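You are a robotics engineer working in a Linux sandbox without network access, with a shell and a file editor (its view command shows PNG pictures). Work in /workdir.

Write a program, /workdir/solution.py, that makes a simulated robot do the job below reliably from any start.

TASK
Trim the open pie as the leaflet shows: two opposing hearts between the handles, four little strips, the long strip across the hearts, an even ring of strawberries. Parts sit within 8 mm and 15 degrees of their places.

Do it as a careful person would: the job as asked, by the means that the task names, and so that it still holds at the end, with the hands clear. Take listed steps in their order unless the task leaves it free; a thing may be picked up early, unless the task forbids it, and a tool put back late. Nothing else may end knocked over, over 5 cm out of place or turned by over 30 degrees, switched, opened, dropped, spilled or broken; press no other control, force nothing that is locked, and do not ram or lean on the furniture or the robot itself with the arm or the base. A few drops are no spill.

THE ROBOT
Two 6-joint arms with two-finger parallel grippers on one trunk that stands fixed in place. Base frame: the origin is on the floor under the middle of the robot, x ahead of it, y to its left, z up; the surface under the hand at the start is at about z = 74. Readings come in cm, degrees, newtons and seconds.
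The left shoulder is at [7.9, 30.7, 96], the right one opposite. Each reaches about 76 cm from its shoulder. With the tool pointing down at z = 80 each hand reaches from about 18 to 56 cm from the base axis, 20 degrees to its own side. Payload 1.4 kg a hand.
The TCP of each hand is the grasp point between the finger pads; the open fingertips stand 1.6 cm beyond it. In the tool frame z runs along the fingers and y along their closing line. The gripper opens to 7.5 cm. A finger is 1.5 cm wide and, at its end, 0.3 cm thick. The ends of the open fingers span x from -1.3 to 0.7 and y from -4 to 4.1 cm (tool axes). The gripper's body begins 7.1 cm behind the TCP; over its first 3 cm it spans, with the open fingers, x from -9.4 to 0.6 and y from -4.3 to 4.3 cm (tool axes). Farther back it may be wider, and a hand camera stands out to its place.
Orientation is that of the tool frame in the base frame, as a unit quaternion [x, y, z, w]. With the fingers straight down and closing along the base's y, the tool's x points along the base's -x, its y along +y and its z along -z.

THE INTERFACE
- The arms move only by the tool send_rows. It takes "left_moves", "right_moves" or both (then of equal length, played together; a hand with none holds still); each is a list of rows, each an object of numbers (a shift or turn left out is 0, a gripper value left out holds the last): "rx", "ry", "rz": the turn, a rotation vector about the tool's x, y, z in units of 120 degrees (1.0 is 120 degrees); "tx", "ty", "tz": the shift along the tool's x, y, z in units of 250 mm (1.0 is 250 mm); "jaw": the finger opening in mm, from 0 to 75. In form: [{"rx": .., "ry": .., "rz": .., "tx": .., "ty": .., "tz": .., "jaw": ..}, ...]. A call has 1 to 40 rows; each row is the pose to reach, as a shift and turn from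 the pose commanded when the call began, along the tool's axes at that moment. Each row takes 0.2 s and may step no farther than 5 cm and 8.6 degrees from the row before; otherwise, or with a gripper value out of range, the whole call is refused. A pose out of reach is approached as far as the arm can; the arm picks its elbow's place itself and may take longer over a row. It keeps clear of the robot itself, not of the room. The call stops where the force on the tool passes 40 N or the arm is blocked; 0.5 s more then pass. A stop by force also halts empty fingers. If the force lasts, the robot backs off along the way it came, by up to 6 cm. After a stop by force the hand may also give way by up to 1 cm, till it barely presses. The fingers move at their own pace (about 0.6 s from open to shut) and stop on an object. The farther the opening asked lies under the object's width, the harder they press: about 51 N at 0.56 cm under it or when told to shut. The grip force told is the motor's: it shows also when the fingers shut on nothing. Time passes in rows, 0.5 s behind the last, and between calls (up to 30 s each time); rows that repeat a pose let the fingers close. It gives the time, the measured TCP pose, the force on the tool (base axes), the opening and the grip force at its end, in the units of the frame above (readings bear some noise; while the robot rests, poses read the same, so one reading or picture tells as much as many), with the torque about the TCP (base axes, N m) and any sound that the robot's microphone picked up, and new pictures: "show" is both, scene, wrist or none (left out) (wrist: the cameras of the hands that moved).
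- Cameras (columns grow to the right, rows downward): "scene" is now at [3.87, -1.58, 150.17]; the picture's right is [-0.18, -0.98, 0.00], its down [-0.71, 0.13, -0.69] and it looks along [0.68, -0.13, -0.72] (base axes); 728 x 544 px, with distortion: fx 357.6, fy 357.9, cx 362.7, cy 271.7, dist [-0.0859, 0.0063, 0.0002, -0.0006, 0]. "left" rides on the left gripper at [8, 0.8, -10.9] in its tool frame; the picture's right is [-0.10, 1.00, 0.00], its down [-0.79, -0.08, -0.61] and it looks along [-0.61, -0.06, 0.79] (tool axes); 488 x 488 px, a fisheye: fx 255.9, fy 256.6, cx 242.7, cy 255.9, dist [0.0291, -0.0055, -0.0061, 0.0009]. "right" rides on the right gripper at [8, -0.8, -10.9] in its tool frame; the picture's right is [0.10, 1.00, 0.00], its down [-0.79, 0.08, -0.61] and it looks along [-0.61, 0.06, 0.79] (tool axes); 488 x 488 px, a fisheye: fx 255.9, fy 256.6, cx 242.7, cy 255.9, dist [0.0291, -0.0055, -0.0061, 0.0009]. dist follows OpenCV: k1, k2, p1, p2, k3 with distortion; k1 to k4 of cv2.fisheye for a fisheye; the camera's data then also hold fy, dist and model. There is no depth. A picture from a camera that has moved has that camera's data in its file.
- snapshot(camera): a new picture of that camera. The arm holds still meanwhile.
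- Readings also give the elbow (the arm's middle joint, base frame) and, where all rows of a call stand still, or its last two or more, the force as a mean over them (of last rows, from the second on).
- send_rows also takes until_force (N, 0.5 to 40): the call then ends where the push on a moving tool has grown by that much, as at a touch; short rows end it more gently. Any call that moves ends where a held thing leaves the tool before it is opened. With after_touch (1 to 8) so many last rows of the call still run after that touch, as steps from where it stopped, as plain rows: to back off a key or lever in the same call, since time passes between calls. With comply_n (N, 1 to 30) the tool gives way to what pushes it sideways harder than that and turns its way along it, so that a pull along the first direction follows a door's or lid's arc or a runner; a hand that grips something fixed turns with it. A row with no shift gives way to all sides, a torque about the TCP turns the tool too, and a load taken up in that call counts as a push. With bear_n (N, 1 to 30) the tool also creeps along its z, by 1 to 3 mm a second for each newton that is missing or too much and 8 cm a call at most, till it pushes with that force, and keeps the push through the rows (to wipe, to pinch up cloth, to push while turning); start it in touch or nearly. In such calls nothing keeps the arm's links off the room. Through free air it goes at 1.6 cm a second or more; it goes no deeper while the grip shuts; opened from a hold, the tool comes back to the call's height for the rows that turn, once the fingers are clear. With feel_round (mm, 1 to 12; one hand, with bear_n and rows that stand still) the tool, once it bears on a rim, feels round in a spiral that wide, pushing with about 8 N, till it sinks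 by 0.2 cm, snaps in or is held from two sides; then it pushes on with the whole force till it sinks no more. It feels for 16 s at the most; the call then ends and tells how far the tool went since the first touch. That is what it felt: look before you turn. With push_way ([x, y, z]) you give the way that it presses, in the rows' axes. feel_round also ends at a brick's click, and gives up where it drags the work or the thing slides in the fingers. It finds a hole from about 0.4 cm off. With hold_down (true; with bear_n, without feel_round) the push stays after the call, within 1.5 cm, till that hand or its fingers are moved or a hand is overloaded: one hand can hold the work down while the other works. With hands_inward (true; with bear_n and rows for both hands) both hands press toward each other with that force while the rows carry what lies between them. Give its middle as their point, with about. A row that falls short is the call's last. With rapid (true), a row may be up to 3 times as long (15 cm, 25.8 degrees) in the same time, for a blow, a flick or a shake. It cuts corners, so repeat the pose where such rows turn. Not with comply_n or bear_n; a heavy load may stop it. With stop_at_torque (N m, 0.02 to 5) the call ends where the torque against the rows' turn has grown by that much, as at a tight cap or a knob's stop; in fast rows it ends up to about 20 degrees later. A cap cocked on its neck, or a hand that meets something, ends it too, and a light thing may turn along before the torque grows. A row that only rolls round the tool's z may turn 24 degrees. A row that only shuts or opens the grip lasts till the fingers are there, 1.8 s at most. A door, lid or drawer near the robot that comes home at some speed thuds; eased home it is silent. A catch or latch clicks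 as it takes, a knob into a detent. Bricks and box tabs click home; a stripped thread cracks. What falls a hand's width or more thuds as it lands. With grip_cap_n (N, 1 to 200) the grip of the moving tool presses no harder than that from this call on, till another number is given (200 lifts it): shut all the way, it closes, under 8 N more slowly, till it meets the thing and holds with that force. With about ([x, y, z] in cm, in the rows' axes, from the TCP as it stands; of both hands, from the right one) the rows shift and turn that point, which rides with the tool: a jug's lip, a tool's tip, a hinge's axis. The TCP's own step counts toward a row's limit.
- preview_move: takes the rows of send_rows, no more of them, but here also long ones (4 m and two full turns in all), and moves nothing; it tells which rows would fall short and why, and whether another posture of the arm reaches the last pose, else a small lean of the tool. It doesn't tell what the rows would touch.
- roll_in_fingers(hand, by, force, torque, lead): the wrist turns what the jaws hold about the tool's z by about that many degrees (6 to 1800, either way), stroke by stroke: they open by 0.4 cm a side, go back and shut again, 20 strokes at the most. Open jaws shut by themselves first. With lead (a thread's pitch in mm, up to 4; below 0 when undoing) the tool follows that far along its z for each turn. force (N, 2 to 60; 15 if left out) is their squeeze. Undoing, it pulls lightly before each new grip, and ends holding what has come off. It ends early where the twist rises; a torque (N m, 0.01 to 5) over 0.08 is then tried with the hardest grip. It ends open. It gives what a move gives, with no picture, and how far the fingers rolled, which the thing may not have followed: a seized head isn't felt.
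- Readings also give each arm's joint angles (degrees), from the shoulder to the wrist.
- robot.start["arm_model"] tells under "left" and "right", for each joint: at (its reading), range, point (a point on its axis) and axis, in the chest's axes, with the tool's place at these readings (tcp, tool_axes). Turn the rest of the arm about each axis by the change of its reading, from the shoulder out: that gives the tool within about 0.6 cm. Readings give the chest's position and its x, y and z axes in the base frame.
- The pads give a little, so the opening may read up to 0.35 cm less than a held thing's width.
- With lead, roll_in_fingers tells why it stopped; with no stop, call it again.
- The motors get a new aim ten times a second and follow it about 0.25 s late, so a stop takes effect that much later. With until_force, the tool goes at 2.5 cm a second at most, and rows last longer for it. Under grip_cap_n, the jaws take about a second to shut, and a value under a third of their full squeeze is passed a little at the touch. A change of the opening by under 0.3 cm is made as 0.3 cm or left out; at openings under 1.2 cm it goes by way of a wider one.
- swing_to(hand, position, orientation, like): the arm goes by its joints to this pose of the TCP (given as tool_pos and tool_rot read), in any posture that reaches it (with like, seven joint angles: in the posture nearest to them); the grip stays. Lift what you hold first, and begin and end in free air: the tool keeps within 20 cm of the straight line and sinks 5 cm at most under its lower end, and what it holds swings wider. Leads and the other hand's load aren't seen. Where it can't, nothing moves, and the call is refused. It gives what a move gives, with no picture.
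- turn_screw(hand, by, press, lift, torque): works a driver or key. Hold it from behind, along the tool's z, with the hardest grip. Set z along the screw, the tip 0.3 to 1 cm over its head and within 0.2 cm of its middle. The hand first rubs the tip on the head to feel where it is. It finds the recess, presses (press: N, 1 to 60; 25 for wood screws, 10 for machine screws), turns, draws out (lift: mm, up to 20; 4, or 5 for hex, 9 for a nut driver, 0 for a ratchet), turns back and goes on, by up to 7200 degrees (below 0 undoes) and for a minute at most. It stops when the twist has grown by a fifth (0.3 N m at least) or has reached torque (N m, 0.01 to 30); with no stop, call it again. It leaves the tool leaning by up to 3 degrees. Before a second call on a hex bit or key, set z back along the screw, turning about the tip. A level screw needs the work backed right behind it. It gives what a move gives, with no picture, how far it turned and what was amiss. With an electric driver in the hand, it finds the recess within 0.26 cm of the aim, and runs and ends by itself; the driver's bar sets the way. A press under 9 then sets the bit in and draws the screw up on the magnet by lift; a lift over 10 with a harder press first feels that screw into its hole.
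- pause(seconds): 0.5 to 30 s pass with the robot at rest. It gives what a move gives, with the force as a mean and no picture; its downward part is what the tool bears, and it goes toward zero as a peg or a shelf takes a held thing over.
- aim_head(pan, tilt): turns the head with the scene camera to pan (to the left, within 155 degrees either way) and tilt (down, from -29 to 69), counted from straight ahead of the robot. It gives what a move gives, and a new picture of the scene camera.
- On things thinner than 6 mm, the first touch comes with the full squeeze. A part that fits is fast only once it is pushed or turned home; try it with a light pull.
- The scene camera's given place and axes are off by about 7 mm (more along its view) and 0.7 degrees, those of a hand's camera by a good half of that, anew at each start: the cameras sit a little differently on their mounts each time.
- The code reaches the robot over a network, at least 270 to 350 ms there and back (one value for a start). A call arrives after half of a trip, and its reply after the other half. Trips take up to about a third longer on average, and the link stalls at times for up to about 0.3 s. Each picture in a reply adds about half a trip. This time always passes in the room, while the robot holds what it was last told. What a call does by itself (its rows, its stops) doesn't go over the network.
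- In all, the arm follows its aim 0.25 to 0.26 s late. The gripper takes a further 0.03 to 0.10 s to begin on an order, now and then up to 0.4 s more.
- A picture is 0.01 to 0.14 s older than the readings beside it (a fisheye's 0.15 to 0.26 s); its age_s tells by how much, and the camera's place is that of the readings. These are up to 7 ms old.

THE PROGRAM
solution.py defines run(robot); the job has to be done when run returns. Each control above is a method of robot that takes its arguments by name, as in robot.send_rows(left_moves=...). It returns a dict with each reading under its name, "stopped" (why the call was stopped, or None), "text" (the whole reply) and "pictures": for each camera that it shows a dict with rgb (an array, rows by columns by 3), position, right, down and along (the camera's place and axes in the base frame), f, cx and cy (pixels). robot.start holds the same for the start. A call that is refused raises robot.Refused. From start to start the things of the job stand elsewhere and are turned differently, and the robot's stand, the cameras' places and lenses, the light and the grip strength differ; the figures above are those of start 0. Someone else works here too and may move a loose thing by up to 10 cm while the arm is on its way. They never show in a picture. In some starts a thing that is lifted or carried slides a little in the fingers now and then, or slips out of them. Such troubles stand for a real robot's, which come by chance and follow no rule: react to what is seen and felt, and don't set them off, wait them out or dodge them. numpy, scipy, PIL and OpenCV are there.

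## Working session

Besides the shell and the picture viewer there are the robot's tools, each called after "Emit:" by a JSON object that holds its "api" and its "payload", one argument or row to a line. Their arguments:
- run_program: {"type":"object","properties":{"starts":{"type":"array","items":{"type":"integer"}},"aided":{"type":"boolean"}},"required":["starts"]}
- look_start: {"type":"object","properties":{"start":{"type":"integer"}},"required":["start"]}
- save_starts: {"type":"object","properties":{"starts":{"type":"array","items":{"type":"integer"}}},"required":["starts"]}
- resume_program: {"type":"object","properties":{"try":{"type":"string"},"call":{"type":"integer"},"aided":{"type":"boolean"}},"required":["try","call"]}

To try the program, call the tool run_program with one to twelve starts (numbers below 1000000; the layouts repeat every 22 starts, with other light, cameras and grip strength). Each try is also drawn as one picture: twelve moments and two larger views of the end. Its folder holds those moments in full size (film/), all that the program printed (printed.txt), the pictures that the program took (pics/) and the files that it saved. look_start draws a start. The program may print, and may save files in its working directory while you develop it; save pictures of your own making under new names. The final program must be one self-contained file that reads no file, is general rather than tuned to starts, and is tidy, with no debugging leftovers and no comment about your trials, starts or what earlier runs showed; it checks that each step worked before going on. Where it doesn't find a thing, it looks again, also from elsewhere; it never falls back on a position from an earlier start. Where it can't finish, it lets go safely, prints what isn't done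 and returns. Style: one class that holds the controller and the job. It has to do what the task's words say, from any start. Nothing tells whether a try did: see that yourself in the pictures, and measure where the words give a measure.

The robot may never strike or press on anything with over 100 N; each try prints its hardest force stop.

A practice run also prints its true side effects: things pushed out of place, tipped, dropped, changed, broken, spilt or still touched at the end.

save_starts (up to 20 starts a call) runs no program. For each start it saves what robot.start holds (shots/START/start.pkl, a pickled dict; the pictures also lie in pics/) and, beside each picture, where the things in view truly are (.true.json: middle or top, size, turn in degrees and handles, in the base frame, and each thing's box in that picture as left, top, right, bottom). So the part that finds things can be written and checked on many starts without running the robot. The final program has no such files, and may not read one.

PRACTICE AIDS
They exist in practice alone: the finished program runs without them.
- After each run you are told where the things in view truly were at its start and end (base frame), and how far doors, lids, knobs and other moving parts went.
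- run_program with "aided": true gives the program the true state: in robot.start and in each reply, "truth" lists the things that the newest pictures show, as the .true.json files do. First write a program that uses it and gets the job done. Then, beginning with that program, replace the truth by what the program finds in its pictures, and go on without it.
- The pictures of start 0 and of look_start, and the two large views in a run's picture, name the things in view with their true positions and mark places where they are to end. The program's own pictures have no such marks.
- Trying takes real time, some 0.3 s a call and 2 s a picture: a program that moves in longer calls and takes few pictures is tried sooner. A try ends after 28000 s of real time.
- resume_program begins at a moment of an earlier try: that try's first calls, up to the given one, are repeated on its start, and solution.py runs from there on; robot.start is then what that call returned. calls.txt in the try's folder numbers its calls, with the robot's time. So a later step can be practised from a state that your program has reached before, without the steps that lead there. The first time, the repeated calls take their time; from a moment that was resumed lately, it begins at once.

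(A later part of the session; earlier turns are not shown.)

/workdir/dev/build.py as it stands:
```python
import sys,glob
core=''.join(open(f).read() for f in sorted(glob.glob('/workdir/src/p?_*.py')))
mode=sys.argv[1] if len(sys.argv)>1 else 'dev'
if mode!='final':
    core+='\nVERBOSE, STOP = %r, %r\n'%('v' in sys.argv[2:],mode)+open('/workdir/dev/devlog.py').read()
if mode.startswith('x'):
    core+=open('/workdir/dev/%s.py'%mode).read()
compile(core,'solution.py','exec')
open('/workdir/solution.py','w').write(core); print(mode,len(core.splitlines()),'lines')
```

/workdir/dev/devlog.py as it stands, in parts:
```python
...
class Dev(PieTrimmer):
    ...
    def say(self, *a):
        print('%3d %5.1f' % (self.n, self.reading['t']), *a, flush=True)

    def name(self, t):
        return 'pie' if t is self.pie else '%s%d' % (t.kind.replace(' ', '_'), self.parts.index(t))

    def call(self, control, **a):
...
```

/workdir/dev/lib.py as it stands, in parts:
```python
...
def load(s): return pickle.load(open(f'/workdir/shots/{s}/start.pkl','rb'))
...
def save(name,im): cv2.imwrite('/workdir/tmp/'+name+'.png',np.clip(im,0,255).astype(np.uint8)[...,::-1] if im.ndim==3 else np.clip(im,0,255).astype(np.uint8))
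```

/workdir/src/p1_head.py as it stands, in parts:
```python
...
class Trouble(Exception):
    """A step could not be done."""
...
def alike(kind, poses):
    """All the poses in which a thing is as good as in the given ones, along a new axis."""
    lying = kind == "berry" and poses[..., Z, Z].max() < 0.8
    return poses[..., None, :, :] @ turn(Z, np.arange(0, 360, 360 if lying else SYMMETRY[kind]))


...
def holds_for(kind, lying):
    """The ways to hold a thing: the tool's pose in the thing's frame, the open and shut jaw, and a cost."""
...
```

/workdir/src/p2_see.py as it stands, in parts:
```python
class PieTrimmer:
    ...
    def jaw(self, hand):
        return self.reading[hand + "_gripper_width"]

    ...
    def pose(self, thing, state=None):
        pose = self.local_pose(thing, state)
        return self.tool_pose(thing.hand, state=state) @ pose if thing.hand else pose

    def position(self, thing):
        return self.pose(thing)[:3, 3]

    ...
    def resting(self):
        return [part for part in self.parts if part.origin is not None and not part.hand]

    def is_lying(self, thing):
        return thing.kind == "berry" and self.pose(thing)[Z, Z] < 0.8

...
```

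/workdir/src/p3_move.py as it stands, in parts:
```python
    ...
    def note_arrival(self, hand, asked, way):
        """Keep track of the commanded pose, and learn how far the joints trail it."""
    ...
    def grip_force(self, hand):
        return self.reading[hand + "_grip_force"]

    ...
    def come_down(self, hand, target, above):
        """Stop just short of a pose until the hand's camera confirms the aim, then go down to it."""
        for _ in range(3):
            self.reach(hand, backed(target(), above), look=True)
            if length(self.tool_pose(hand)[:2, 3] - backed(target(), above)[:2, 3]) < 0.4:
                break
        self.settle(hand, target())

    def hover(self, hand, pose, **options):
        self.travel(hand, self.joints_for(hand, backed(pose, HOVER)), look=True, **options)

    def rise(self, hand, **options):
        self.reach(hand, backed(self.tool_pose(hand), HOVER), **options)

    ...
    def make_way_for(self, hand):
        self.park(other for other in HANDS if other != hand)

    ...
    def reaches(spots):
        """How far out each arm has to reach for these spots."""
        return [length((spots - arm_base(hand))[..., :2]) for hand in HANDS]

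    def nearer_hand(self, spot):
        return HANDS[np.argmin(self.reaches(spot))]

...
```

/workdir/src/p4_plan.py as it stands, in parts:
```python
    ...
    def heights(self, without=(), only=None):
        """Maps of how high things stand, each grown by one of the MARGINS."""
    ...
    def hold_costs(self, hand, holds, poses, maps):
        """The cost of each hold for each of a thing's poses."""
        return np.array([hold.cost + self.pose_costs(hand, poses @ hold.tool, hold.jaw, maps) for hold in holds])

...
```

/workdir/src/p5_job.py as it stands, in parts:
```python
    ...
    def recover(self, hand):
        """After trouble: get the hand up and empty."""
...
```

```bash
cd /workdir && ls runs | tail -4; cat runs/034_start*/log.txt
```

```text
033_start3
034_start2
034_start3
034_start4
stair 150:154,154 148:144,144 145:144,144 143:144,144 140:144,144 138:134,134 135:134,134 133:134,134 130:134,134 128:125,125 125:125,125 123:125,125 120:125,125 118:115,115 115:115,115 113:115,115 110:115,115 108:103,103 105:103,103 103:103,103 100:103,103 98:89,89 95:96,96 93:91,91 90:82,82 88:84,84
stair2 150:154,154 148:144,144 145:144,144 143:144,144 140:144,144 138:134,134 135:134,134 133:134,134 130:134,134 128:125,125 125:125,125 123:125,125 120:125,125 118:115,115 115:115,115 113:115,115 110:115,115 108:103,103 105:103,103 103:103,103 100:103,103 98:89,89 95:96,96 93:94,94 90:86,86 88:91,91
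0 0 tz 1 1.32 101(1.6) 101(1.8) 101(1.6) 101(1.7) 101(1.6)
0 0 tz 2 1.32 101(1.7) 101(1.6) 101(1.7) 101(1.7) 101(1.6)
0 0.04 tz 1 1.32 101(1.6) 101(1.6) 101(1.6) 101(1.7) 101(1.7)
0 0.04 tz 2 1.32 101(1.6) 101(1.7) 101(1.7) 101(1.7) 101(1.6)
0.005 0 tz 1 1.32 101(1.6) 101(1.7) 101(1.7) 101(1.6) 101(1.6)
0.005 0 tz 2 1.32 101(1.8) 101(1.8) 101(1.7) 101(1.7) 101(1.8)
0.01 0 tz 1 1.32 101(1.6) 101(1.7) 101(1.6) 101(1.7) 101(1.7)
0.01 0 tz 2 1.32 101(1.6) 101(1.7) 101(1.6) 101(1.6) 101(1.7)
0.02 0 tz 1 1.32 101(1.7) 101(1.6) 101(1.6) 101(1.6) 101(1.6)
0.02 0 tz 2 1.32 101(1.6) 101(1.7) 101(1.7) 101(1.6) 101(1.7)
0.005 0 rz 1 1.32 101(1.7) 101(1.6) 101(1.7) 101(1.6) 101(1.6)
0.005 0 rz 2 1.32 101(1.6) 101(1.7) 101(1.7) 101(1.7) 101(1.6)
0.015 0 rz 1 1.32 101(1.7) 101(1.7) 101(1.6) 101(1.7) 101(1.7)
0.015 0 rz 2 1.32 101(1.6) 101(1.6) 101(1.7) 101(1.6) 101(1.6)
stair 150:147,147 148:147,147 145:147,147 143:138,138 140:138,138 138:138,138 135:138,138 133:128,128 130:128,128 128:128,128 125:128,128 123:118,118 120:118,118 118:118,118 115:118,118 113:109,109 110:109,109 108:109,109 105:109,109 103:96,96 100:91,91 98:101,101 95:101,101 93:82,82 90:85,85 88:90,90
stair2 150:149,149 148:149,149 145:149,149 143:139,139 140:139,139 138:139,139 135:139,139 133:130,130 130:130,130 128:130,130 125:130,130 123:118,118 120:118,118 118:118,118 115:118,118 113:109,109 110:109,109 108:109,109 105:109,109 103:98,98 100:96,96 98:91,91 95:102,102 93:85,85 90:90,90 88:78,78
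0 0 tz 1 1.36 128(2.2) 126(2.2) 106(1.6) 106(1.7) 106(1.7)
0 0 tz 2 1.36 106(1.7) 106(1.7) 106(1.6) 106(1.6) 106(1.7)
0 0.04 tz 1 1.36 106(1.7) 106(1.7) 106(1.7) 106(1.6) 106(1.6)
0 0.04 tz 2 1.36 106(1.7) 106(1.6) 106(1.6) 106(1.7) 106(1.7)
0.005 0 tz 1 1.36 106(1.6) 106(1.6) 106(1.6) 106(1.7) 106(1.7)
0.005 0 tz 2 1.36 106(1.7) 106(1.6) 106(1.6) 106(1.9) 106(1.7)
0.01 0 tz 1 1.36 106(1.7) 106(1.7) 106(1.6) 106(1.7) 106(1.7)
0.01 0 tz 2 1.36 106(1.9) 106(1.6) 106(1.7) 106(1.7) 106(1.7)
0.02 0 tz 1 1.36 106(1.6) 106(1.7) 106(1.7) 106(1.6) 106(1.7)
0.02 0 tz 2 1.36 106(1.6) 106(1.7) 106(1.6) 106(1.6) 106(1.6)
0.005 0 rz 1 1.36 106(1.7) 106(1.7) 106(1.7) 106(1.7) 106(1.6)
0.005 0 rz 2 1.36 106(1.7) 106(1.7) 106(1.6) 106(1.6) 106(1.6)
0.015 0 rz 1 1.36 106(1.7) 106(1.7) 106(1.6) 106(1.7) 106(1.7)
0.015 0 rz 2 1.36 106(1.7) 106(1.6) 106(1.6) 106(1.7) 106(1.6)
stair 150:146,151 148:146,151 145:146,142 143:146,142 140:137,142 138:137,132 135:137,132 133:137,132 130:125,132 128:125,132 125:125,122 123:125,122 120:115,122 118:115,122 115:115,113 113:115,113 110:106,113 108:106,101 105:106,101 103:106,101 100:91,101 98:101,101 95:101,101 93:101,84 90:82,89 88:84,79
stair2 150:154,149 148:144,149 145:144,149 143:144,139 140:144,139 138:134,139 135:134,139 133:134,130 130:134,130 128:125,130 125:125,130 123:125,120 120:125,120 118:115,120 115:115,120 113:115,108 110:115,108 108:103,108 105:103,108 103:103,96 100:103,94 98:89,89 95:96,96 93:94,94 90:86,89 88:94,96
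0 0 tz 1 1.32 103(1.6) 103(1.7) 103(1.6) 103(1.7) 103(1.7)
0 0 tz 2 1.32 103(1.7) 103(1.6) 103(1.7) 103(1.8) 103(1.7)
0 0.04 tz 1 1.32 103(1.6) 103(1.7) 103(1.7) 103(1.7) 103(1.7)
0 0.04 tz 2 1.32 103(1.7) 103(1.7) 103(1.8) 103(1.7) 103(1.7)
0.005 0 tz 1 1.32 103(1.7) 103(1.7) 103(1.8) 103(1.7) 103(1.7)
0.005 0 tz 2 1.32 103(1.7) 103(1.7) 103(1.7) 103(1.6) 103(1.7)
0.01 0 tz 1 1.32 103(1.6) 103(1.6) 103(1.6) 103(1.6) 103(1.7)
0.01 0 tz 2 1.32 103(1.7) 103(1.6) 103(1.6) 103(1.6) 103(1.6)
0.02 0 tz 1 1.32 103(1.8) 103(1.7) 103(1.6) 103(1.6) 103(1.7)
0.02 0 tz 2 1.32 103(1.7) 103(1.6) 103(1.6) 103(1.6) 103(1.7)
0.005 0 rz 1 1.32 103(1.6) 103(1.7) 103(1.7) 103(1.7) 103(1.6)
0.005 0 rz 2 1.32 103(1.7) 103(1.7) 103(1.6) 103(1.6) 103(1.6)
0.015 0 rz 1 1.32 103(1.7) 103(1.7) 103(1.6) 103(1.7) 103(1.8)
0.015 0 rz 2 1.32 103(1.7) 103(1.7) 103(1.7) 103(1.7) 103(1.7)
```

```bash
cd /workdir && cat > dev/xv9.py <<'EOF'


class Dev(Dev):
    def G(self, hand, rows):
        t = self.reading['t']
        self.call('send_rows', **{hand + '_moves': [{'jaw': 10.0 * j} for j in rows]}, show='none')
        self.note_arrival(hand, self.arms[hand].command, np.zeros(6))
        return [self.reading['t'] - t, self.jaw(hand), self.grip_force(hand), bool(self.reading['stopped'])]

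    def trials(self, hand, w, i):
        D = {1.1: [0.07] * 16 + [0.14] * 6, 1.4: [0.09] * 12 + [0.17] * 8}.get(w, [0.04] * 4 + [0.12] * 8 + [0.2] * 6 + [0.28] * 4)
        for d in D:
            self.G(hand, [w + 0.9])
            a = self.G(hand, [w + 0.3 - d])
            m = self.jaw(hand)
            b = self.G(hand, [m - 0.32] + [max(m - 0.16, 1.16)] * 2)
            self.call('pause', seconds=1.0)
            self.data.append([i, w, d] + a + b + [self.jaw(hand), self.grip_force(hand)])
        self.G(hand, [w + 0.9])

    def fetch_pie(self):
        self.data = []
        K = lambda k: [p for p in self.resting() if p.kind == k and not p.lost]
        H, S = K('heart'), K('little strip')
        B = sorted(K('berry'), key=lambda p: abs(min(self.reaches(self.position(p))) - 40))
        B = [b for b in B if self.is_lying(b)][:1] + [b for b in B if not self.is_lying(b)][:2]
        for i, (thing, w) in enumerate(zip(K('long strip') + H + S[:3] + B, (1.1, 4.23, 4.23, 1.4, 3.6, 1.4, 2.79, 2.79, 2.79))):
            holds = [h for h in holds_for(thing.kind, self.is_lying(thing)) if h.width == w]
            starts, maps = alike(thing.kind, self.pose(thing)), self.heights([thing])
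            hand = self.nearer_hand(self.position(thing))
            costs = self.hold_costs(hand, holds, starts, maps)
            k, s = np.unravel_index(np.argmin(costs), costs.shape)
            if not np.isfinite(costs[k, s]):
                continue
            hold, start = holds[k], starts[s]
            target = lambda: max(alike(thing.kind, self.pose(thing)), key=lambda pose: np.sum(pose[:3, :3] * start[:3, :3])) @ hold.tool
            try:
                self.make_way_for(hand)
                self.hover(hand, target(), jaw=hold.jaw + 0.4)
                self.come_down(hand, target, 1.5)
                self.say('PART', i, self.name(thing), self.position(thing), self.is_lying(thing))
                self.trials(hand, w, i)
                self.rise(hand, look=True)
            except Trouble as e:
                print('Trouble', e)
                self.recover(hand)
            np.save('grip.npy', np.array(self.data, float))
        raise Trouble('stop')


def run(robot):
    import contextlib
    with open('log.txt', 'w') as f, contextlib.redirect_stdout(f):
        Dev(robot).run()
EOF
cat > dev/g6.py <<'EOF'
import numpy as np,glob,sys
# i w d | dt m F s | dt j F s | j F
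for w in map(float,sys.argv[2:]):
  for f in sorted(glob.glob('runs/%s_*/grip.npy'%sys.argv[1])):
    A=np.load(f)
    for i in np.unique(A[A[:,1]==w,0]):
        B=A[A[:,0]==i]; s=''
        for k,r in enumerate(B):
            if k==0 or B[k-1,2]!=r[2]: s+=' |%d'%round(100*(w+.3-r[4]))
            dev=round((r[11]-r[4]+.3)*100)
            s+=' '+('(%+d)'%round((r[8]-r[4]+.3)*100) if abs(r[8]-r[11])>.05 else '')+('%+d/'%dev if not -4<=dev<=6 else '')+'%d'%round((r[9]+r[12])*5)+'!'*int(r[10])
        print(w,f.split('start')[1][:2].strip('/'),s)
EOF
python dev/build.py xv9
```

```text
xv9 1798 lines
```

Emit:
{"api": "run_program", "payload": {
  "starts": [2,3,5,7,8,11],
  "aided": false
}}

```text
start 2: the program ran to its end; ended at 1092 s after 672 calls; force stops 0; side effects: tart band broken; tart berry2 broken; picture: runs/035_start2/film.png
truly, at the start (base frame, cm): thick pastry heart middle [54.9, 43.0, 75.2], turned -112.0 degrees; thick pastry heart middle [51.2, 35.6, 75.2], turned -98.0 degrees; little pastry strip middle [46.0, 48.5, 75.2], turned -20.0 degrees; little pastry strip middle [44.7, 44.0, 75.2], turned -12.0 degrees; little pastry strip middle [43.4, 39.4, 75.2], turned -20.0 degrees; little pastry strip middle [42.0, 34.9, 75.2], turned -12.0 degrees; long pastry strip middle [44.1, 29.1, 75.2], turned -14.0 degrees; hulled strawberry middle [70.2, -23.6, 75.7], turned 51.0 degrees; hulled strawberry middle [58.3, -16.9, 76.5], turned -105.0 degrees; hulled strawberry middle [44.3, -8.1, 75.7], turned 87.0 degrees; hulled strawberry middle [39.7, -28.5, 75.7], turned 177.0 degrees; hulled strawberry middle [72.0, -18.4, 75.7], turned -178.0 degrees; hulled strawberry middle [57.5, -47.7, 75.7], turned 7.0 degrees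; hulled strawberry middle [43.3, -38.9, 75.7], turned -131.0 degrees; hulled strawberry middle [33.4, -22.1, 75.7], turned 68.0 degrees; hulled strawberry middle [50.3, -17.1, 76.5], turned 162.0 degrees
truly, at the end (base frame, cm): thick pastry heart middle [54.6, 43.6, 75.2], turned -119.0 degrees; thick pastry heart middle [49.6, 38.6, 75.2], turned -103.0 degrees; little pastry strip middle [42.4, 52.3, 75.2], turned -15.0 degrees; little pastry strip middle [41.4, 42.8, 75.2], turned -11.0 degrees; little pastry strip middle [40.2, 40.8, 75.2], turned -32.0 degrees; little pastry strip middle [40.1, 38.6, 75.2], turned -13.0 degrees; long pastry strip middle [42.7, 35.3, 75.2], turned -15.0 degrees; hulled strawberry middle [70.2, -23.6, 75.7], turned 51.0 degrees; hulled strawberry middle [58.3, -16.9, 76.5], turned -105.0 degrees; hulled strawberry middle [43.8, -7.5, 75.7], turned 82.0 degrees; hulled strawberry middle [39.7, -28.5, 75.7], turned 177.0 degrees; hulled strawberry middle [72.0, -18.4, 75.7], turned -178.0 degrees; hulled strawberry middle [57.5, -47.7, 75.7], turned 7.0 degrees; hulled strawberry middle [43.3, -39.2, 75.7], turned -122.0 degrees; hulled strawberry middle [33.4, -22.1, 75.7], turned 68.0 degrees; hulled strawberry middle [50.3, -17.1, 76.5], turned 162.0 degrees

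start 3: the program ran to its end; ended at 1210 s after 750 calls; force stops 0; side effects: tart heart1 broken; tart berry0 broken; picture: runs/035_start3/film.png
truly, at the start (base frame, cm): thick pastry heart middle [57.8, 35.4, 75.2], turned -117.0 degrees; thick pastry heart middle [55.0, 27.5, 75.2], turned -101.0 degrees; little pastry strip middle [50.5, 40.6, 75.2], turned -23.0 degrees; little pastry strip middle [48.9, 36.2, 75.2], turned -15.0 degrees; little pastry strip middle [47.4, 31.7, 75.2], turned -23.0 degrees; little pastry strip middle [45.8, 27.3, 75.2], turned -15.0 degrees; long pastry strip middle [45.5, 20.7, 75.2], turned 133.0 degrees; hulled strawberry middle [52.1, -44.5, 76.5], turned -139.0 degrees; hulled strawberry middle [71.8, -39.6, 75.7], turned 129.0 degrees; hulled strawberry middle [64.5, -40.4, 76.5], turned -166.0 degrees; hulled strawberry middle [72.3, -29.7, 75.7], turned -141.0 degrees; hulled strawberry middle [28.1, -29.7, 75.7], turned -14.0 degrees; hulled strawberry middle [49.7, -51.3, 75.7], turned -38.0 degrees; hulled strawberry middle [38.8, -46.8, 75.7], turned -65.0 degrees; hulled strawberry middle [61.2, -33.6, 76.5], turned -80.0 degrees; hulled strawberry middle [35.5, -38.4, 75.7], turned -142.0 degrees
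truly, at the end (base frame, cm): thick pastry heart middle [56.4, 32.7, 75.2], turned -118.0 degrees; thick pastry heart middle [53.5, 25.8, 75.2], turned -102.0 degrees; little pastry strip middle [47.5, 38.5, 75.2], turned -18.0 degrees; little pastry strip middle [47.1, 34.4, 75.2], turned -12.0 degrees; little pastry strip middle [46.4, 31.6, 75.2], turned -22.0 degrees; little pastry strip middle [44.2, 25.0, 75.2], turned -13.0 degrees; long pastry strip middle [44.9, 19.2, 75.2], turned 135.0 degrees; hulled strawberry middle [52.1, -44.5, 76.5], turned -140.0 degrees; hulled strawberry middle [71.8, -39.6, 75.7], turned 129.0 degrees; hulled strawberry middle [64.4, -40.6, 76.5], turned -166.0 degrees; hulled strawberry middle [72.3, -29.7, 75.7], turned -141.0 degrees; hulled strawberry middle [28.1, -29.7, 75.7], turned -14.0 degrees; hulled strawberry middle [49.7, -51.3, 75.7], turned -38.0 degrees; hulled strawberry middle [39.2, -46.1, 75.7], turned -74.0 degrees; hulled strawberry middle [61.1, -33.8, 76.5], turned -80.0 degrees; hulled strawberry middle [35.5, -38.4, 75.7], turned -142.0 degrees

start 5: the program ran to its end; ended at 1312 s after 766 calls; force stops 1, the hardest at 40 N; side effects: none; picture: runs/035_start5/film.png
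truly, at the start (base frame, cm): thick pastry heart middle [48.6, 7.5, 75.2], turned 11.0 degrees; thick pastry heart middle [44.6, -1.0, 75.2], turned 46.0 degrees; little pastry strip middle [39.4, 11.7, 75.2], turned -13.0 degrees; little pastry strip middle [38.7, 7.1, 75.2], turned -5.0 degrees; little pastry strip middle [37.9, 2.4, 75.2], turned -13.0 degrees; little pastry strip middle [37.1, -2.2, 75.2], turned -5.0 degrees; long pastry strip middle [38.7, -9.4, 75.2], turned -13.0 degrees; hulled strawberry middle [55.0, -69.5, 76.5], turned -40.0 degrees; hulled strawberry middle [64.1, -60.5, 75.7], turned 109.0 degrees; hulled strawberry middle [26.5, -46.2, 75.7], turned -25.0 degrees; hulled strawberry middle [44.4, -78.7, 75.7], turned 143.0 degrees; hulled strawberry middle [64.6, -77.1, 75.7], turned -73.0 degrees; hulled strawberry middle [73.1, -50.6, 75.7], turned -103.0 degrees; hulled strawberry middle [24.8, -59.4, 75.7], turned 127.0 degrees; hulled strawberry middle [56.2, -60.9, 76.5], turned -114.0 degrees; hulled strawberry middle [37.7, -39.3, 75.7], turned 112.0 degrees
truly, at the end (base frame, cm): thick pastry heart middle [49.4, 3.6, 75.2], turned 10.0 degrees; thick pastry heart middle [44.1, 1.5, 75.2], turned 57.0 degrees; little pastry strip middle [40.8, 8.2, 75.2], turned -15.0 degrees; little pastry strip middle [39.1, 3.0, 75.2], turned -7.0 degrees; little pastry strip middle [38.4, -0.7, 75.2], turned -15.0 degrees; little pastry strip middle [37.2, -6.8, 75.2], turned -8.0 degrees; long pastry strip middle [37.8, -13.0, 75.3], turned -16.0 degrees; hulled strawberry middle [55.0, -69.5, 76.5], turned -40.0 degrees; hulled strawberry middle [64.1, -60.5, 75.7], turned 109.0 degrees; hulled strawberry middle [26.5, -46.2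, 75.7], turned -25.0 degrees; hulled strawberry middle [44.4, -78.7, 75.7], turned 143.0 degrees; hulled strawberry middle [64.6, -77.1, 75.7], turned -73.0 degrees; hulled strawberry middle [73.1, -50.6, 75.7], turned -103.0 degrees; hulled strawberry middle [25.3, -59.0, 75.7], turned 135.0 degrees; hulled strawberry middle [56.2, -60.9, 76.5], turned -114.0 degrees; hulled strawberry middle [37.7, -39.5, 75.7], turned 106.0 degrees

start 7: the program ran to its end; ended at 1129 s after 666 calls; force stops 0; side effects: tart berry9 broken; picture: runs/035_start7/film.png
truly, at the start (base frame, cm): thick pastry heart middle [57.1, 29.7, 75.2], turned -47.0 degrees; thick pastry heart middle [54.3, 22.6, 75.2], turned -88.0 degrees; little pastry strip middle [46.9, 34.4, 75.2], turned -10.0 degrees; little pastry strip middle [46.4, 29.7, 75.2], turned -2.0 degrees; little pastry strip middle [44.6, 25.4, 75.2], turned 141.0 degrees; little pastry strip middle [45.3, 20.4, 75.2], turned -2.0 degrees; long pastry strip middle [48.4, 15.0, 75.2], turned -4.0 degrees; hulled strawberry middle [67.3, -51.7, 75.7], turned 14.0 degrees; hulled strawberry middle [77.7, -37.9, 75.7], turned -135.0 degrees; hulled strawberry middle [32.0, -52.6, 75.7], turned 6.0 degrees; hulled strawberry middle [74.4, -29.2, 75.7], turned 15.0 degrees; hulled strawberry middle [41.2, -51.6, 75.7], turned -8.0 degrees; hulled strawberry middle [57.6, -61.3, 75.7], turned -56.0 degrees; hulled strawberry middle [58.5, -30.0, 76.5], turned 92.0 degrees; hulled strawberry middle [49.4, -49.9, 76.5], turned 47.0 degrees; hulled strawberry middle [54.1, -35.7, 76.5], turned -156.0 degrees
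truly, at the end (base frame, cm): thick pastry heart middle [56.0, 26.5, 75.2], turned -43.0 degrees; thick pastry heart middle [53.4, 17.6, 75.2], turned -91.0 degrees; little pastry strip middle [45.7, 29.1, 75.2], turned -9.0 degrees; little pastry strip middle [45.4, 24.3, 75.2], turned -2.0 degrees; little pastry strip middle [43.5, 19.8, 75.2], turned 142.0 degrees; little pastry strip middle [44.4, 15.1, 75.2], turned -6.0 degrees; long pastry strip middle [47.8, 13.5, 75.2], turned -6.0 degrees; hulled strawberry middle [67.3, -51.7, 75.7], turned 14.0 degrees; hulled strawberry middle [77.7, -37.9, 75.7], turned -135.0 degrees; hulled strawberry middle [32.0, -52.6, 75.7], turned 6.0 degrees; hulled strawberry middle [74.4, -29.2, 75.7], turned 15.0 degrees; hulled strawberry middle [41.2, -51.7, 75.7], turned 1.0 degrees; hulled strawberry middle [57.6, -61.3, 75.7], turned -56.0 degrees; hulled strawberry middle [59.1, -28.1, 76.5], turned 88.0 degrees; hulled strawberry middle [49.1, -47.7, 76.5], turned 43.0 degrees; hulled strawberry middle [54.4, -33.6, 76.5], turned -159.0 degrees

start 8: the program ran to its end; ended at 1269 s after 765 calls; force stops 0; side effects: none; picture: runs/035_start8/film.png
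truly, at the start (base frame, cm): thick pastry heart middle [43.6, 2.8, 75.2], turned -124.0 degrees; thick pastry heart middle [39.9, -4.7, 75.2], turned -108.0 degrees; little pastry strip middle [37.6, 9.9, 75.2], turned -103.0 degrees; little pastry strip middle [34.8, 4.6, 75.2], turned -22.0 degrees; little pastry strip middle [32.8, 0.4, 75.2], turned -30.0 degrees; little pastry strip middle [30.7, -3.8, 75.2], turned -22.0 degrees; long pastry strip middle [31.8, -9.9, 75.2], turned -24.0 degrees; hulled strawberry middle [34.7, -44.8, 75.7], turned 77.0 degrees; hulled strawberry middle [33.6, -80.8, 75.7], turned 85.0 degrees; hulled strawberry middle [55.4, -54.4, 76.5], turned -61.0 degrees; hulled strawberry middle [26.7, -59.6, 75.7], turned -106.0 degrees; hulled strawberry middle [28.2, -34.6, 75.7], turned 51.0 degrees; hulled strawberry middle [61.2, -58.8, 75.7], turned 133.0 degrees; hulled strawberry middle [53.6, -74.5, 76.5], turned -28.0 degrees; hulled strawberry middle [28.8, -66.3, 75.7], turned 119.0 degrees; hulled strawberry middle [39.2, -57.8, 76.5], turned -96.0 degrees
truly, at the end (base frame, cm): thick pastry heart middle [38.3, 8.7, 75.2], turned -120.0 degrees; thick pastry heart middle [37.4, -2.0, 75.2], turned -109.0 degrees; little pastry strip middle [32.5, 16.1, 75.2], turned -103.0 degrees; little pastry strip middle [30.1, 10.6, 75.2], turned -23.0 degrees; little pastry strip middle [31.4, 5.2, 75.2], turned -31.0 degrees; little pastry strip middle [26.0, 2.4, 75.2], turned -23.0 degrees; long pastry strip middle [26.7, -4.5, 75.2], turned -25.0 degrees; hulled strawberry middle [34.7, -44.8, 75.7], turned 77.0 degrees; hulled strawberry middle [33.6, -80.8, 75.7], turned 85.0 degrees; hulled strawberry middle [58.6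, -52.9, 76.5], turned -69.0 degrees; hulled strawberry middle [26.7, -59.6, 75.7], turned -106.0 degrees; hulled strawberry middle [28.2, -34.6, 75.7], turned 51.0 degrees; hulled strawberry middle [61.2, -58.8, 75.7], turned 133.0 degrees; hulled strawberry middle [54.5, -72.5, 76.5], turned -36.0 degrees; hulled strawberry middle [28.5, -66.4, 75.7], turned 112.0 degrees; hulled strawberry middle [28.1, -54.5, 75.2], turned -125.0 degrees

start 11: the program ran to its end; ended at 1213 s after 756 calls; force stops 0; side effects: none; picture: runs/035_start11/film.png
truly, at the start (base frame, cm): thick pastry heart middle [54.9, 36.0, 75.2], turned -93.0 degrees; thick pastry heart middle [55.7, 27.7, 75.2], turned -77.0 degrees; little pastry strip middle [46.1, 37.7, 75.2], turned 1.0 degrees; little pastry strip middle [46.5, 33.1, 75.2], turned 9.0 degrees; little pastry strip middle [46.9, 28.4, 75.2], turned 1.0 degrees; little pastry strip middle [47.3, 23.7, 75.2], turned 9.0 degrees; long pastry strip middle [51.4, 19.0, 75.2], turned 7.0 degrees; hulled strawberry middle [39.1, -42.9, 75.7], turned -18.0 degrees; hulled strawberry middle [77.0, -25.7, 75.7], turned -34.0 degrees; hulled strawberry middle [54.9, -35.2, 76.5], turned 167.0 degrees; hulled strawberry middle [69.7, -52.0, 75.2], turned 163.0 degrees; hulled strawberry middle [66.8, -32.5, 76.5], turned 36.0 degrees; hulled strawberry middle [55.5, -25.5, 76.5], turned -131.0 degrees; hulled strawberry middle [47.0, -40.6, 75.7], turned 65.0 degrees; hulled strawberry middle [78.6, -32.0, 75.7], turned 24.0 degrees; hulled strawberry middle [59.1, -53.1, 75.7], turned 180.0 degrees
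truly, at the end (base frame, cm): thick pastry heart middle [54.0, 36.5, 75.2], turned -98.0 degrees; thick pastry heart middle [54.6, 26.9, 75.2], turned -74.0 degrees; little pastry strip middle [45.4, 37.7, 75.2], turned 0.0 degrees; little pastry strip middle [51.3, 30.8, 75.2], turned -19.0 degrees; little pastry strip middle [47.9, 28.8, 75.2], turned 1.0 degrees; little pastry strip middle [46.5, 23.8, 75.2], turned 8.0 degrees; long pastry strip middle [50.4, 19.2, 75.2], turned 6.0 degrees; hulled strawberry middle [39.1, -42.9, 75.7], turned -18.0 degrees; hulled strawberry middle [77.0, -25.7, 75.7], turned -34.0 degrees; hulled strawberry middle [54.9, -35.2, 76.5], turned 167.0 degrees; hulled strawberry middle [69.7, -52.0, 75.2], turned 163.0 degrees; hulled strawberry middle [66.8, -32.5, 76.5], turned 36.0 degrees; hulled strawberry middle [55.5, -25.5, 76.5], turned -131.0 degrees; hulled strawberry middle [47.0, -40.8, 75.7], turned 65.0 degrees; hulled strawberry middle [78.6, -32.0, 75.7], turned 24.0 degrees; hulled strawberry middle [59.1, -53.1, 75.7], turned 180.0 degrees
```

```bash
cd /workdir && ls runs | tail -1; python dev/g6.py 035 1.1 1.4 3.6 4.23 2.79
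```

```text
035_start8
1.1 11  |11 12 17 12 18 14 18 22 20 14 22 22 16 23 20 12 19 |19 +34/0 +30/0 +30/0 33 21 +30/0
1.1 2  |10 18 16 10 9 11 15 8 6 20 16 10 +18/0 0 0 0 +25/0 |15 +27/1 +23/0 +25/0 +27/2 +25/1 +23/0
1.1 3  |10 16 16 18 16 10 22 16 16 16 15 10 8 24 15 14 15 |14 26 21 17 +30/1 +30/1 +30/0
1.1 5  |11 18 17 20 6 10 8 18 22 14 18 14 13 22 13 1 1 |7 0 0 1 0 +20/0 +24/0
1.1 7  |10 18 14 16 14 6 21 17 15 16 8 5 6 10 9 2 24 |10 18 +30/0 +30/2 +32/0 +32/0 +32/0
1.1 8  |10 16 12 19 14 18 15 15 4 10 20 16 17 14 12 20 16 |17 +30/0 +32/2 +32/5 +30/1 22 18
1.4 11  |6 18 12 16 10 14 +7/18 20 16 20 14 10 14 |22 +7/34 26 +7/28 18 +7/34 21 +7/29 20
1.4 11  |10 22 16 14 18 14 20 11 18 22 14 18 8 |18 +26/0 +7/21 +7/32 21 +7/33 23 +7/34 24
1.4 2  |9 10 8 6 8 4 6 20 18 9 12 16 8 |16 20 16 14 17 23 24 22 18
1.4 3  |8 18 12 15 18 12 10 14 22 20 22 11 14 |18 24 22 25 22 32 23 18 22
1.4 3  |12 14 8 9 9 4 18 12 10 8 6 7 13 |21 32 24 14 30 20 22 30 20
1.4 5  |3 4 8 +20/0 6 6 13 10 9 10 6 8 16 |20 25 16 14 27 22 13 27 24
1.4 5  |3 12 14 16 10 20 +20/0 18 +7/15 14 8 12 6 |14 21 28 22 18 29 20 17 30
1.4 7  |12 14 16 10 12 14 13 17 14 15 14 16 20 |18 24 16 29 20 30 24 29 22
1.4 8  |4 15 15 20 25 18 25 22 20 21 26 16 20 |14 23 26 18 34 21 18 27 17
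1.4 8  |8 20 22 20 22 18 18 20 14 12 20 22 14 |18 24 19 32 22 16 24 18 29
3.6 11  |0 0 2 1 0 |8 4 14 6 11 12 9 4 4 |19 15 12 +10/2 6 6 4 |27 12 10 13 10
3.6 2  |-4 12 15 12 17 |11 +13/0 6 19 20 17 20 18 12 |16 18 18 16 19 20 22 |25 18 22 25 26
3.6 3  |3 8 10 4 5 |9 6 6 9 6 11 15 12 8 |22 20 14 7 10 17 16 |30 +12/12 16 14 14
3.6 5  |9 4 10 10 4 |16 6 6 8 8 4 6 6 7 |16 6 16 10 10 12 16 |26 12 11 +13/2 4
3.6 7  |5 10 7 8 9 |9 4 20 18 23 19 20 20 18 |25 23 18 21 14 12 17 |27 +12/2 7 6 3
3.6 8  |1 5 6 2 6 |9 3 4 3 5 6 5 1 6 |19 8 12 5 8 12 18 |31 (+6)+14/21 6 4 4
4.23 11  |1 7 12 12 12 |12 +18/3 16 14 10 17 +10/8 8 10 |16 14 (-29)+14/142 +18/6 22 25 (-52)+11/90 |32 -5/30 +14/8 +19/13 (-25)+14/154
4.23 11  |1 10 6 15 12 |12 +18/5 +14/4 13 9 15 11 10 12 |16 +14/8 +7/15 +10/11 +14/9 (+3)+14/24 +11/18 |47 44 40 +15/22 -5/28
4.23 2  |9 6 6 9 9 |16 12 10 6 9 7 8 8 10 |16 11 +15/6 7 +18/2 8 8 |26 13 11 12 10
4.23 2  |2 8 4 5 14 |7 6 8 10 7 +16/3 8 8 10 |19 11 11 +13/6 +9/6 10 8 |23 +13/3 8 13 6
4.23 3  |0 2 +14/1 8 6 |13 11 11 7 10 16 11 +19/6 14 |23 +14/8 15 12 +16/12 12 +15/8 |27 +14/12 +18/4 2 2
4.23 3  |7 10 5 10 5 |11 15 10 +19/8 10 7 12 15 10 |19 +15/4 8 12 10 8 10 |26 11 +15/2 +14/4 10
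4.23 5  |4 10 6 9 10 |18 (+20)+13/12 +19/3 7 6 4 8 6 2 |18 5 12 8 16 +20/7 (+3)+17/64 |28 11 12 8 +16/5
4.23 5  |4 10 4 10 7 |14 13 9 12 8 9 5 12 8 |18 +17/1 +13/0 +10/5 10 10 12 |25 +10/4 (+54)+17/26 +16/4 14
4.23 7  |0 4 7 8 7 |15 14 8 7 11 6 10 12 +12/4 |20 +13/12 +19/4 +19/3 +16/2 15 11 |26 (+10)46 +12/5 +17/44 +8/39
4.23 7  |0 8 11 8 6 |13 12 8 14 12 9 16 14 10 |20 (+17)68 (+24)+17/68 +19/4 10 (-25)+10/140 17 |28 +12/12 +17/47 +8/24 32
4.23 8  |3 10 6 4 8 |8 15 11 18 8 7 7 8 +18/4 |17 14 +16/10 +18/8 +15/6 +16/10 15 |19 +15/6 +18/8 (-39)+16/121 12
4.23 8  |1 4 10 8 6 |8 8 7 13 13 8 10 8 10 |17 (+0)+14/27 13 12 12 13 12 |27 (+14)+8/28 +12/10 (+21)80 (+4)+13/126
2.79 11  |1 2 1 0 2 |9 12 +7/27 +7/18 12 +7/28 13 +7/27 23 |17 34 42 46 +7/34 37 +7/28 |28 88 49 108 +10/52
2.79 11  |9 12 6 6 3 |13 18 +19/1 +7/20 12 8 6 23 10 |20 28 37 18 33 27 33 |28 +10/43 44 50 +10/49
2.79 2  |-1 0 1 0 0 |9 15 12 27 22 16 15 26 15 |19 34 44 24 76 +9/44 25 |23 +8/40 +8/48 +11/52 +11/52
2.79 2  |2 4 2 4 4 |9 15 28 20 10 28 16 12 24 |21 74 96 28 38 26 78 |23 +8/42 +8/50 +16/0 0
2.79 3  |-1 0 0 0 2 |8 15 25 21 15 8 8 3 6 |19 27 11 34 24 14 34 |29 +8/46 +9/55 34 +10/45
2.79 3  |2 4 4 2 1 |11 19 12 22 19 11 27 19 +11/0 |18 1 0 0 1 0 0 |27 1 1 1 0
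2.79 5  |3 4 4 3 2 |13 15 10 7 6 4 3 6 10 |20 22 16 31 22 16 28 |30 41 26 +9/41 +10/55
2.79 5  |3 5 4 2 1 |13 14 +17/2 15 12 6 5 8 4 |20 28 16 30 18 14 30 |30 +9/44 +10/54 32 +9/47
2.79 7  |-1 0 0 1 2 |12 16 10 12 4 24 16 14 8 |21 24 21 +8/37 20 12 27 |32 +8/40 24 +8/41 26
2.79 7  |8 17 10 2 4 |12 18 13 30 16 12 28 16 17 |16 26 +8/34 20 +8/29 23 +8/32 |25 +8/36 +13/2 0 0
2.79 8  |1 6 1 4 4 |10 20 14 +7/28 21 17 34 18 16 |17 34 +8/46 28 +7/40 +10/48 31 |23 +7/42 +9/50 84 +8/46
2.79 8  |7 14 8 8 4 |15 22 10 12 8 16 0 1 0 |19 1 1 0 0 2 0 |24 1 0 1 1
```

```bash
cd /workdir && cat > dev/g7.py <<'EOF'
import numpy as np,glob,sys
np.set_printoptions(precision=2,suppress=True,linewidth=200)
A=np.vstack([np.c_[np.load(f),np.full(len(np.load(f)),int(f.split('start')[1].split('/')[0]))] for f in sorted(glob.glob('runs/%s_*/grip.npy'%sys.argv[1]))])
# i w d | dt m F s | dt j F s | j F
for w in (1.1,1.4,3.6,4.23,2.79):
    B=A[A[:,1]==w]; depth=w+.3-B[:,4]; dev=B[:,11]-B[:,4]+.3; dev1=B[:,8]-B[:,4]+.3; F=np.maximum(B[:,9],B[:,12])
    ev=((dev>.115)&(dev<.26))|(abs(dev-dev1)>.06)|(F>6.5)|(dev<-.04)
    print('w',w,'dt ok',np.percentile(B[~ev,7],[0,10,50,90,100]),'dt ev',np.sort(B[ev,7]))
    print('  F0 (before) ok',np.percentile(B[~ev,5],[50,90,99]),'ev',np.sort(B[ev,5]))
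    for lo in np.arange(-.1,.4,.04):
        k=(depth>=lo)&(depth<lo+.04)
        if k.any(): print('   depth %.2f n %d ev %d rel %d  F'%(lo,k.sum(),ev[k].sum(),(dev[k]>=.26).sum()),np.percentile(F[k&~ev],[10,50,90]) if (k&~ev).any() else '', 'dev',np.percentile(dev[k&~ev],[0,50,100]) if (k&~ev).any() else '')
EOF
python dev/g7.py 035
```

```text
w 1.1 dt ok [1.4 1.4 1.5 2.  6.2] dt ev [1.4 1.4 1.4 1.6 1.6 2.  2.  2. ]
  F0 (before) ok [0.1 0.2 0.3] ev [0.  0.  0.  0.  0.  0.  0.1 0.1]
   depth -0.02 n 2 ev 0 rel 0  F [0.24 0.4  0.56] dev [-0.01 -0.01 -0.01]
   depth 0.02 n 30 ev 0 rel 0  F [0.7  1.35 1.81] dev [-0.01  0.02  0.03]
   depth 0.06 n 39 ev 1 rel 0  F [0.1 1.7 2.1] dev [-0.01  0.02  0.05]
   depth 0.10 n 38 ev 2 rel 2  F [1.5 2.1 2.5] dev [-0.02  0.02  0.3 ]
   depth 0.14 n 12 ev 1 rel 9  F [0.1 0.1 2.6] dev [0.02 0.3  0.32]
   depth 0.18 n 11 ev 4 rel 7  F [0.   0.1  0.14] dev [0.3  0.32 0.34]
w 1.4 dt ok [1.4 1.4 1.5 1.5 1.6] dt ev [1.6 2.2 2.2]
  F0 (before) ok [0.1  0.24 1.1 ] ev [0. 0. 0.]
   depth 0.02 n 31 ev 0 rel 0  F [0.7 1.1 2. ] dev [-0.02  0.01  0.04]
   depth 0.06 n 62 ev 0 rel 0  F [1.  1.7 2.5] dev [-0.01  0.03  0.06]
   depth 0.10 n 55 ev 2 rel 0  F [1.5 1.9 2.4] dev [0.01 0.03 0.07]
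   depth 0.14 n 24 ev 1 rel 0  F [2.   2.3  2.76] dev [0.01 0.04 0.07]
   depth 0.18 n 27 ev 0 rel 0  F [2.6 3.1 3.5] dev [0.02 0.05 0.07]
   depth 0.22 n 1 ev 0 rel 0  F [3.2 3.2 3.2] dev [0.06 0.06 0.06]
w 3.6 dt ok [1.4 1.4 1.5 1.5 1.9] dt ev [1.7 1.7 2.  2.3 2.3]
  F0 (before) ok [0.1  0.88 1.65] ev [0.1 0.2 0.2 0.5 1.8]
   depth -0.06 n 1 ev 0 rel 0  F [1.4 1.4 1.4] dev [0.01 0.01 0.01]
   depth -0.02 n 12 ev 0 rel 0  F [0.11 0.55 0.97] dev [-0.01  0.01  0.03]
   depth 0.02 n 5 ev 0 rel 0  F [0.84 1.   1.06] dev [0.01 0.01 0.02]
   depth 0.06 n 33 ev 0 rel 0  F [0.5 0.7 1.9] dev [-0.01  0.01  0.04]
   depth 0.10 n 12 ev 1 rel 0  F [0.5 1.1 2.3] dev [-0.01  0.01  0.04]
   depth 0.14 n 20 ev 0 rel 0  F [0.88 1.55 2.2 ] dev [-0.01  0.03  0.06]
   depth 0.18 n 14 ev 0 rel 0  F [0.83 1.65 2.07] dev [-0.02  0.02  0.03]
   depth 0.22 n 23 ev 0 rel 0  F [0.7  1.4  2.24] dev [-0.02  0.03  0.1 ]
   depth 0.26 n 11 ev 3 rel 0  F [0.67 1.3  2.53] dev [-0.02  0.02  0.04]
   depth 0.30 n 1 ev 1 rel 0  F  dev 
w 4.23 dt ok [1.4 1.4 1.5 1.6 2.4] dt ev [1.4 1.4 1.4 1.4 1.5 1.5 1.5 1.5 1.5 1.5 1.5 1.5 1.6 1.6 1.6 1.6 1.7 1.7 1.7 1.7 1.9 1.9 1.9 1.9 1.9 1.9 1.9 2.  2.  2.  2.  2.  2.  2.  2.  2.  2.  2.  2.  2.1 2.1 2.1 2.1 2.1 2.1 2.1 2.2 2.2 2.2
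 2.2 2.2 2.2 2.2 2.2 2.2 2.2 2.2 2.2 2.2 2.3 2.3 2.4 2.4 2.5 2.5 2.7]
  F0 (before) ok [0.1 0.2 0.8] ev [0.  0.  0.  0.  0.  0.  0.  0.  0.  0.  0.  0.1 0.1 0.1 0.1 0.1 0.1 0.1 0.1 0.1 0.1 0.1 0.1 0.1 0.1 0.1 0.2 0.2 0.2 0.2 0.2 0.3 0.3 0.3 0.3 0.3 0.3 0.3 0.4 0.4 0.4 0.4 0.4 0.4 0.5 0.5 0.5 0.5 0.5
 0.5 0.5 0.6 0.6 0.6 0.6 0.6 0.7 0.7 0.7 0.8 0.8 0.8 1.1 1.1 1.2 3.1]
   depth -0.02 n 19 ev 1 rel 0  F [0.61 0.9  1.33] dev [-0.01  0.01  0.03]
   depth 0.02 n 15 ev 0 rel 0  F [0.7  0.9  1.36] dev [-0.02  0.01  0.03]
   depth 0.06 n 43 ev 2 rel 0  F [0.7 1.1 1.5] dev [-0.02  0.01  0.04]
   depth 0.10 n 36 ev 5 rel 0  F [0.7 1.1 1.5] dev [-0.01  0.02  0.1 ]
   depth 0.14 n 49 ev 12 rel 0  F [0.8  1.3  1.74] dev [-0.01  0.02  0.04]
   depth 0.18 n 37 ev 11 rel 0  F [0.8  1.25 1.75] dev [0.   0.03 0.1 ]
   depth 0.22 n 34 ev 20 rel 0  F [0.96 1.5  2.05] dev [-0.01  0.03  0.11]
   depth 0.26 n 24 ev 10 rel 0  F [0.45 1.35 4.2 ] dev [-0.03  0.01  0.08]
   depth 0.30 n 5 ev 4 rel 0  F [1.4 1.4 1.4] dev [0.02 0.02 0.02]
w 2.79 dt ok [1.4 1.4 1.5 1.5 2. ] dt ev [1.5 1.5 1.6 1.6 1.6 1.7 1.7 1.7 1.9 2.  2.1]
  F0 (before) ok [0.1  0.1  0.25] ev [0.  0.  0.  0.  0.  0.1 0.1 0.1 0.1 0.5 0.5]
   depth -0.02 n 22 ev 0 rel 0  F [0.01 0.1  0.6 ] dev [-0.02  0.    0.03]
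   depth 0.02 n 21 ev 0 rel 0  F [0.2 0.5 0.8] dev [-0.01  0.01  0.03]
   depth 0.06 n 50 ev 1 rel 0  F [0.5 1.3 1.8] dev [-0.02  0.03  0.11]
   depth 0.10 n 30 ev 1 rel 0  F [1.4  1.7  2.22] dev [0.01 0.03 0.07]
   depth 0.14 n 50 ev 0 rel 0  F [0.1  2.6  3.13] dev [0.01 0.03 0.07]
   depth 0.18 n 20 ev 2 rel 0  F [0.1  2.7  3.89] dev [-0.02  0.04  0.07]
   depth 0.22 n 39 ev 2 rel 0  F [0.16 3.4  4.7 ] dev [-0.01  0.06  0.1 ]
   depth 0.26 n 23 ev 4 rel 0  F [0.1 4.4 5.3] dev [0.   0.08 0.1 ]
   depth 0.30 n 9 ev 1 rel 0  F [4.41 5.4  5.76] dev [0.08 0.1  0.11]
```

```bash
cd /workdir; grep -n -B6 -A4 "STOPPED" runs/035_start5/log.txt | cut -c1-220 | head -40; echo ======; grep -n -B12 -A6 "STOPPED.*force" runs/029_start0/log.txt | cut -c1-220 | head -40
```

```text
29- 19  84.1    berry15 LOST
30- 19  84.1    berry16 LOST
31- 21  96.1    look right  0.1s cam [-0.12 -0.1   0.05  0.09  0.05 -0.03] seen 7 pie
32- 22  98.9    look right  0.2s cam [ 0.02 -0.05 -0.06  0.02  0.13  0.03] seen 6 pie
33- 23 101.3      settled [0.05 0.   0.07]
34- 23 101.3 PART 0 long_strip6 [38.52 -8.54 75.21] False
35: 80 186.3 STOPPED stopped in row 1 (right hand): the force on the tool passed its limit at 40 N (the readings are from after the stop); the commanded pose is now the measured one
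36-113 236.7    look right  0.7s cam [-0.2  -0.08  0.31 -0.24 -0.37 -0.06] seen 7 pie
37-118 255.1    look left  0.4s cam [-0.33 -0.05  0.17  0.09 -0.08  0.21] seen 8 pie
38-119 258.2    look left  0.1s cam [-0.13  0.   -0.01  0.14 -0.21  0.01] seen 7 
39-121 262.4      settled [ 0.14  0.01 -0.06]
======
348-462 1181.0    look right put 0.1s cam [-0.02  0.01 -0.03  0.14 -0.06  0.01] seen 13 pie
349-462 1181.0 PUT berry15 seen [ 34.42 -18.91  79.99] yaw -44  off [ 0.04 -0.06 -0.01] miss 10 0.07 0 true [34.1, -19.5, 80.0] yaw 97.0 tilt 0
350-462 1181.0 RAKE berry11 [ 71.94 -61.23  75.69] r 73.0  [-4.69  1.74 -0.  ]
351-464 1189.6    look right rake 0.0s cam [ 0.16 -0.07 -0.09  0.25  0.15  0.05] seen 1 
352-465 1193.3    look right rake 0.0s cam [-0.07 -0.06 -0.11  0.18 -0.13 -0.09] seen 1 
353-471 1212.0    look right rake 0.1s cam [ 0.03  0.07  0.13 -0.28  0.07  0.04] seen 1  +berry11
354-471 1212.0 RAKED [ 68.03 -59.48  75.71] r 68.7 
355-471 1212.0 PICK berry11 right cost 7.3 at [ 68.03 -59.48  75.71]  to [ 34.32 -13.29  80.  ] tilt 50/50 slant -0.00 w 2.70 jaw 3.4 q [-25.  86.  11.  36.   4.   4.]
356-472 1219.0    look right pick 0.0s cam [ 0.04  0.13  0.07 -0.28  0.06  0.04] seen 1 
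357-473 1221.8    look right pick 0.0s cam [-0.04  0.05  0.02 -0.06 -0.07 -0.03] seen 1 
358-474 1224.3    look right pick 0.1s cam [ 0.05 -0.17 -0.09  0.31  0.1   0.04] seen 1 
359-475 1226.6    look right pick 0.1s cam [-0.01 -0.15 -0.1   0.27 -0.02 -0.01] seen 1 
360:477 1231.2 STOPPED stopped in row 6 (right hand): the force on the tool passed its limit at 40 N (the readings are from after the stop); the commanded pose is now the measured one
361-Trouble: stopped in row 6 (right hand): the force on the tool passed its limit at 40 N (the readings are from after the stop); the commanded pose is now the measured one
362-478 1234.0    look right pick 0.0s cam [ 0.02  0.18  0.11 -0.36  0.03  0.04] seen 1 
363-478 1234.0 PICK berry11 right cost 9.5 at [ 68.36 -59.7   75.74]  to [ 34.32 -13.28  80.  ] tilt 54/54 slant -0.00 w 2.50 jaw 3.2 q [-24.  79.  26.  24.   5.   4.]
364-480 1239.5    look right pick 0.0s cam [ 0.    0.06  0.04 -0.11  0.    0.01] seen 1 
365-481 1241.9    look right pick 0.0s cam [-0.02  0.01  0.01 -0.02 -0.04 -0.02] seen 1 
366-482 1244.4      settled [-0.17 -0.01  0.03]
```

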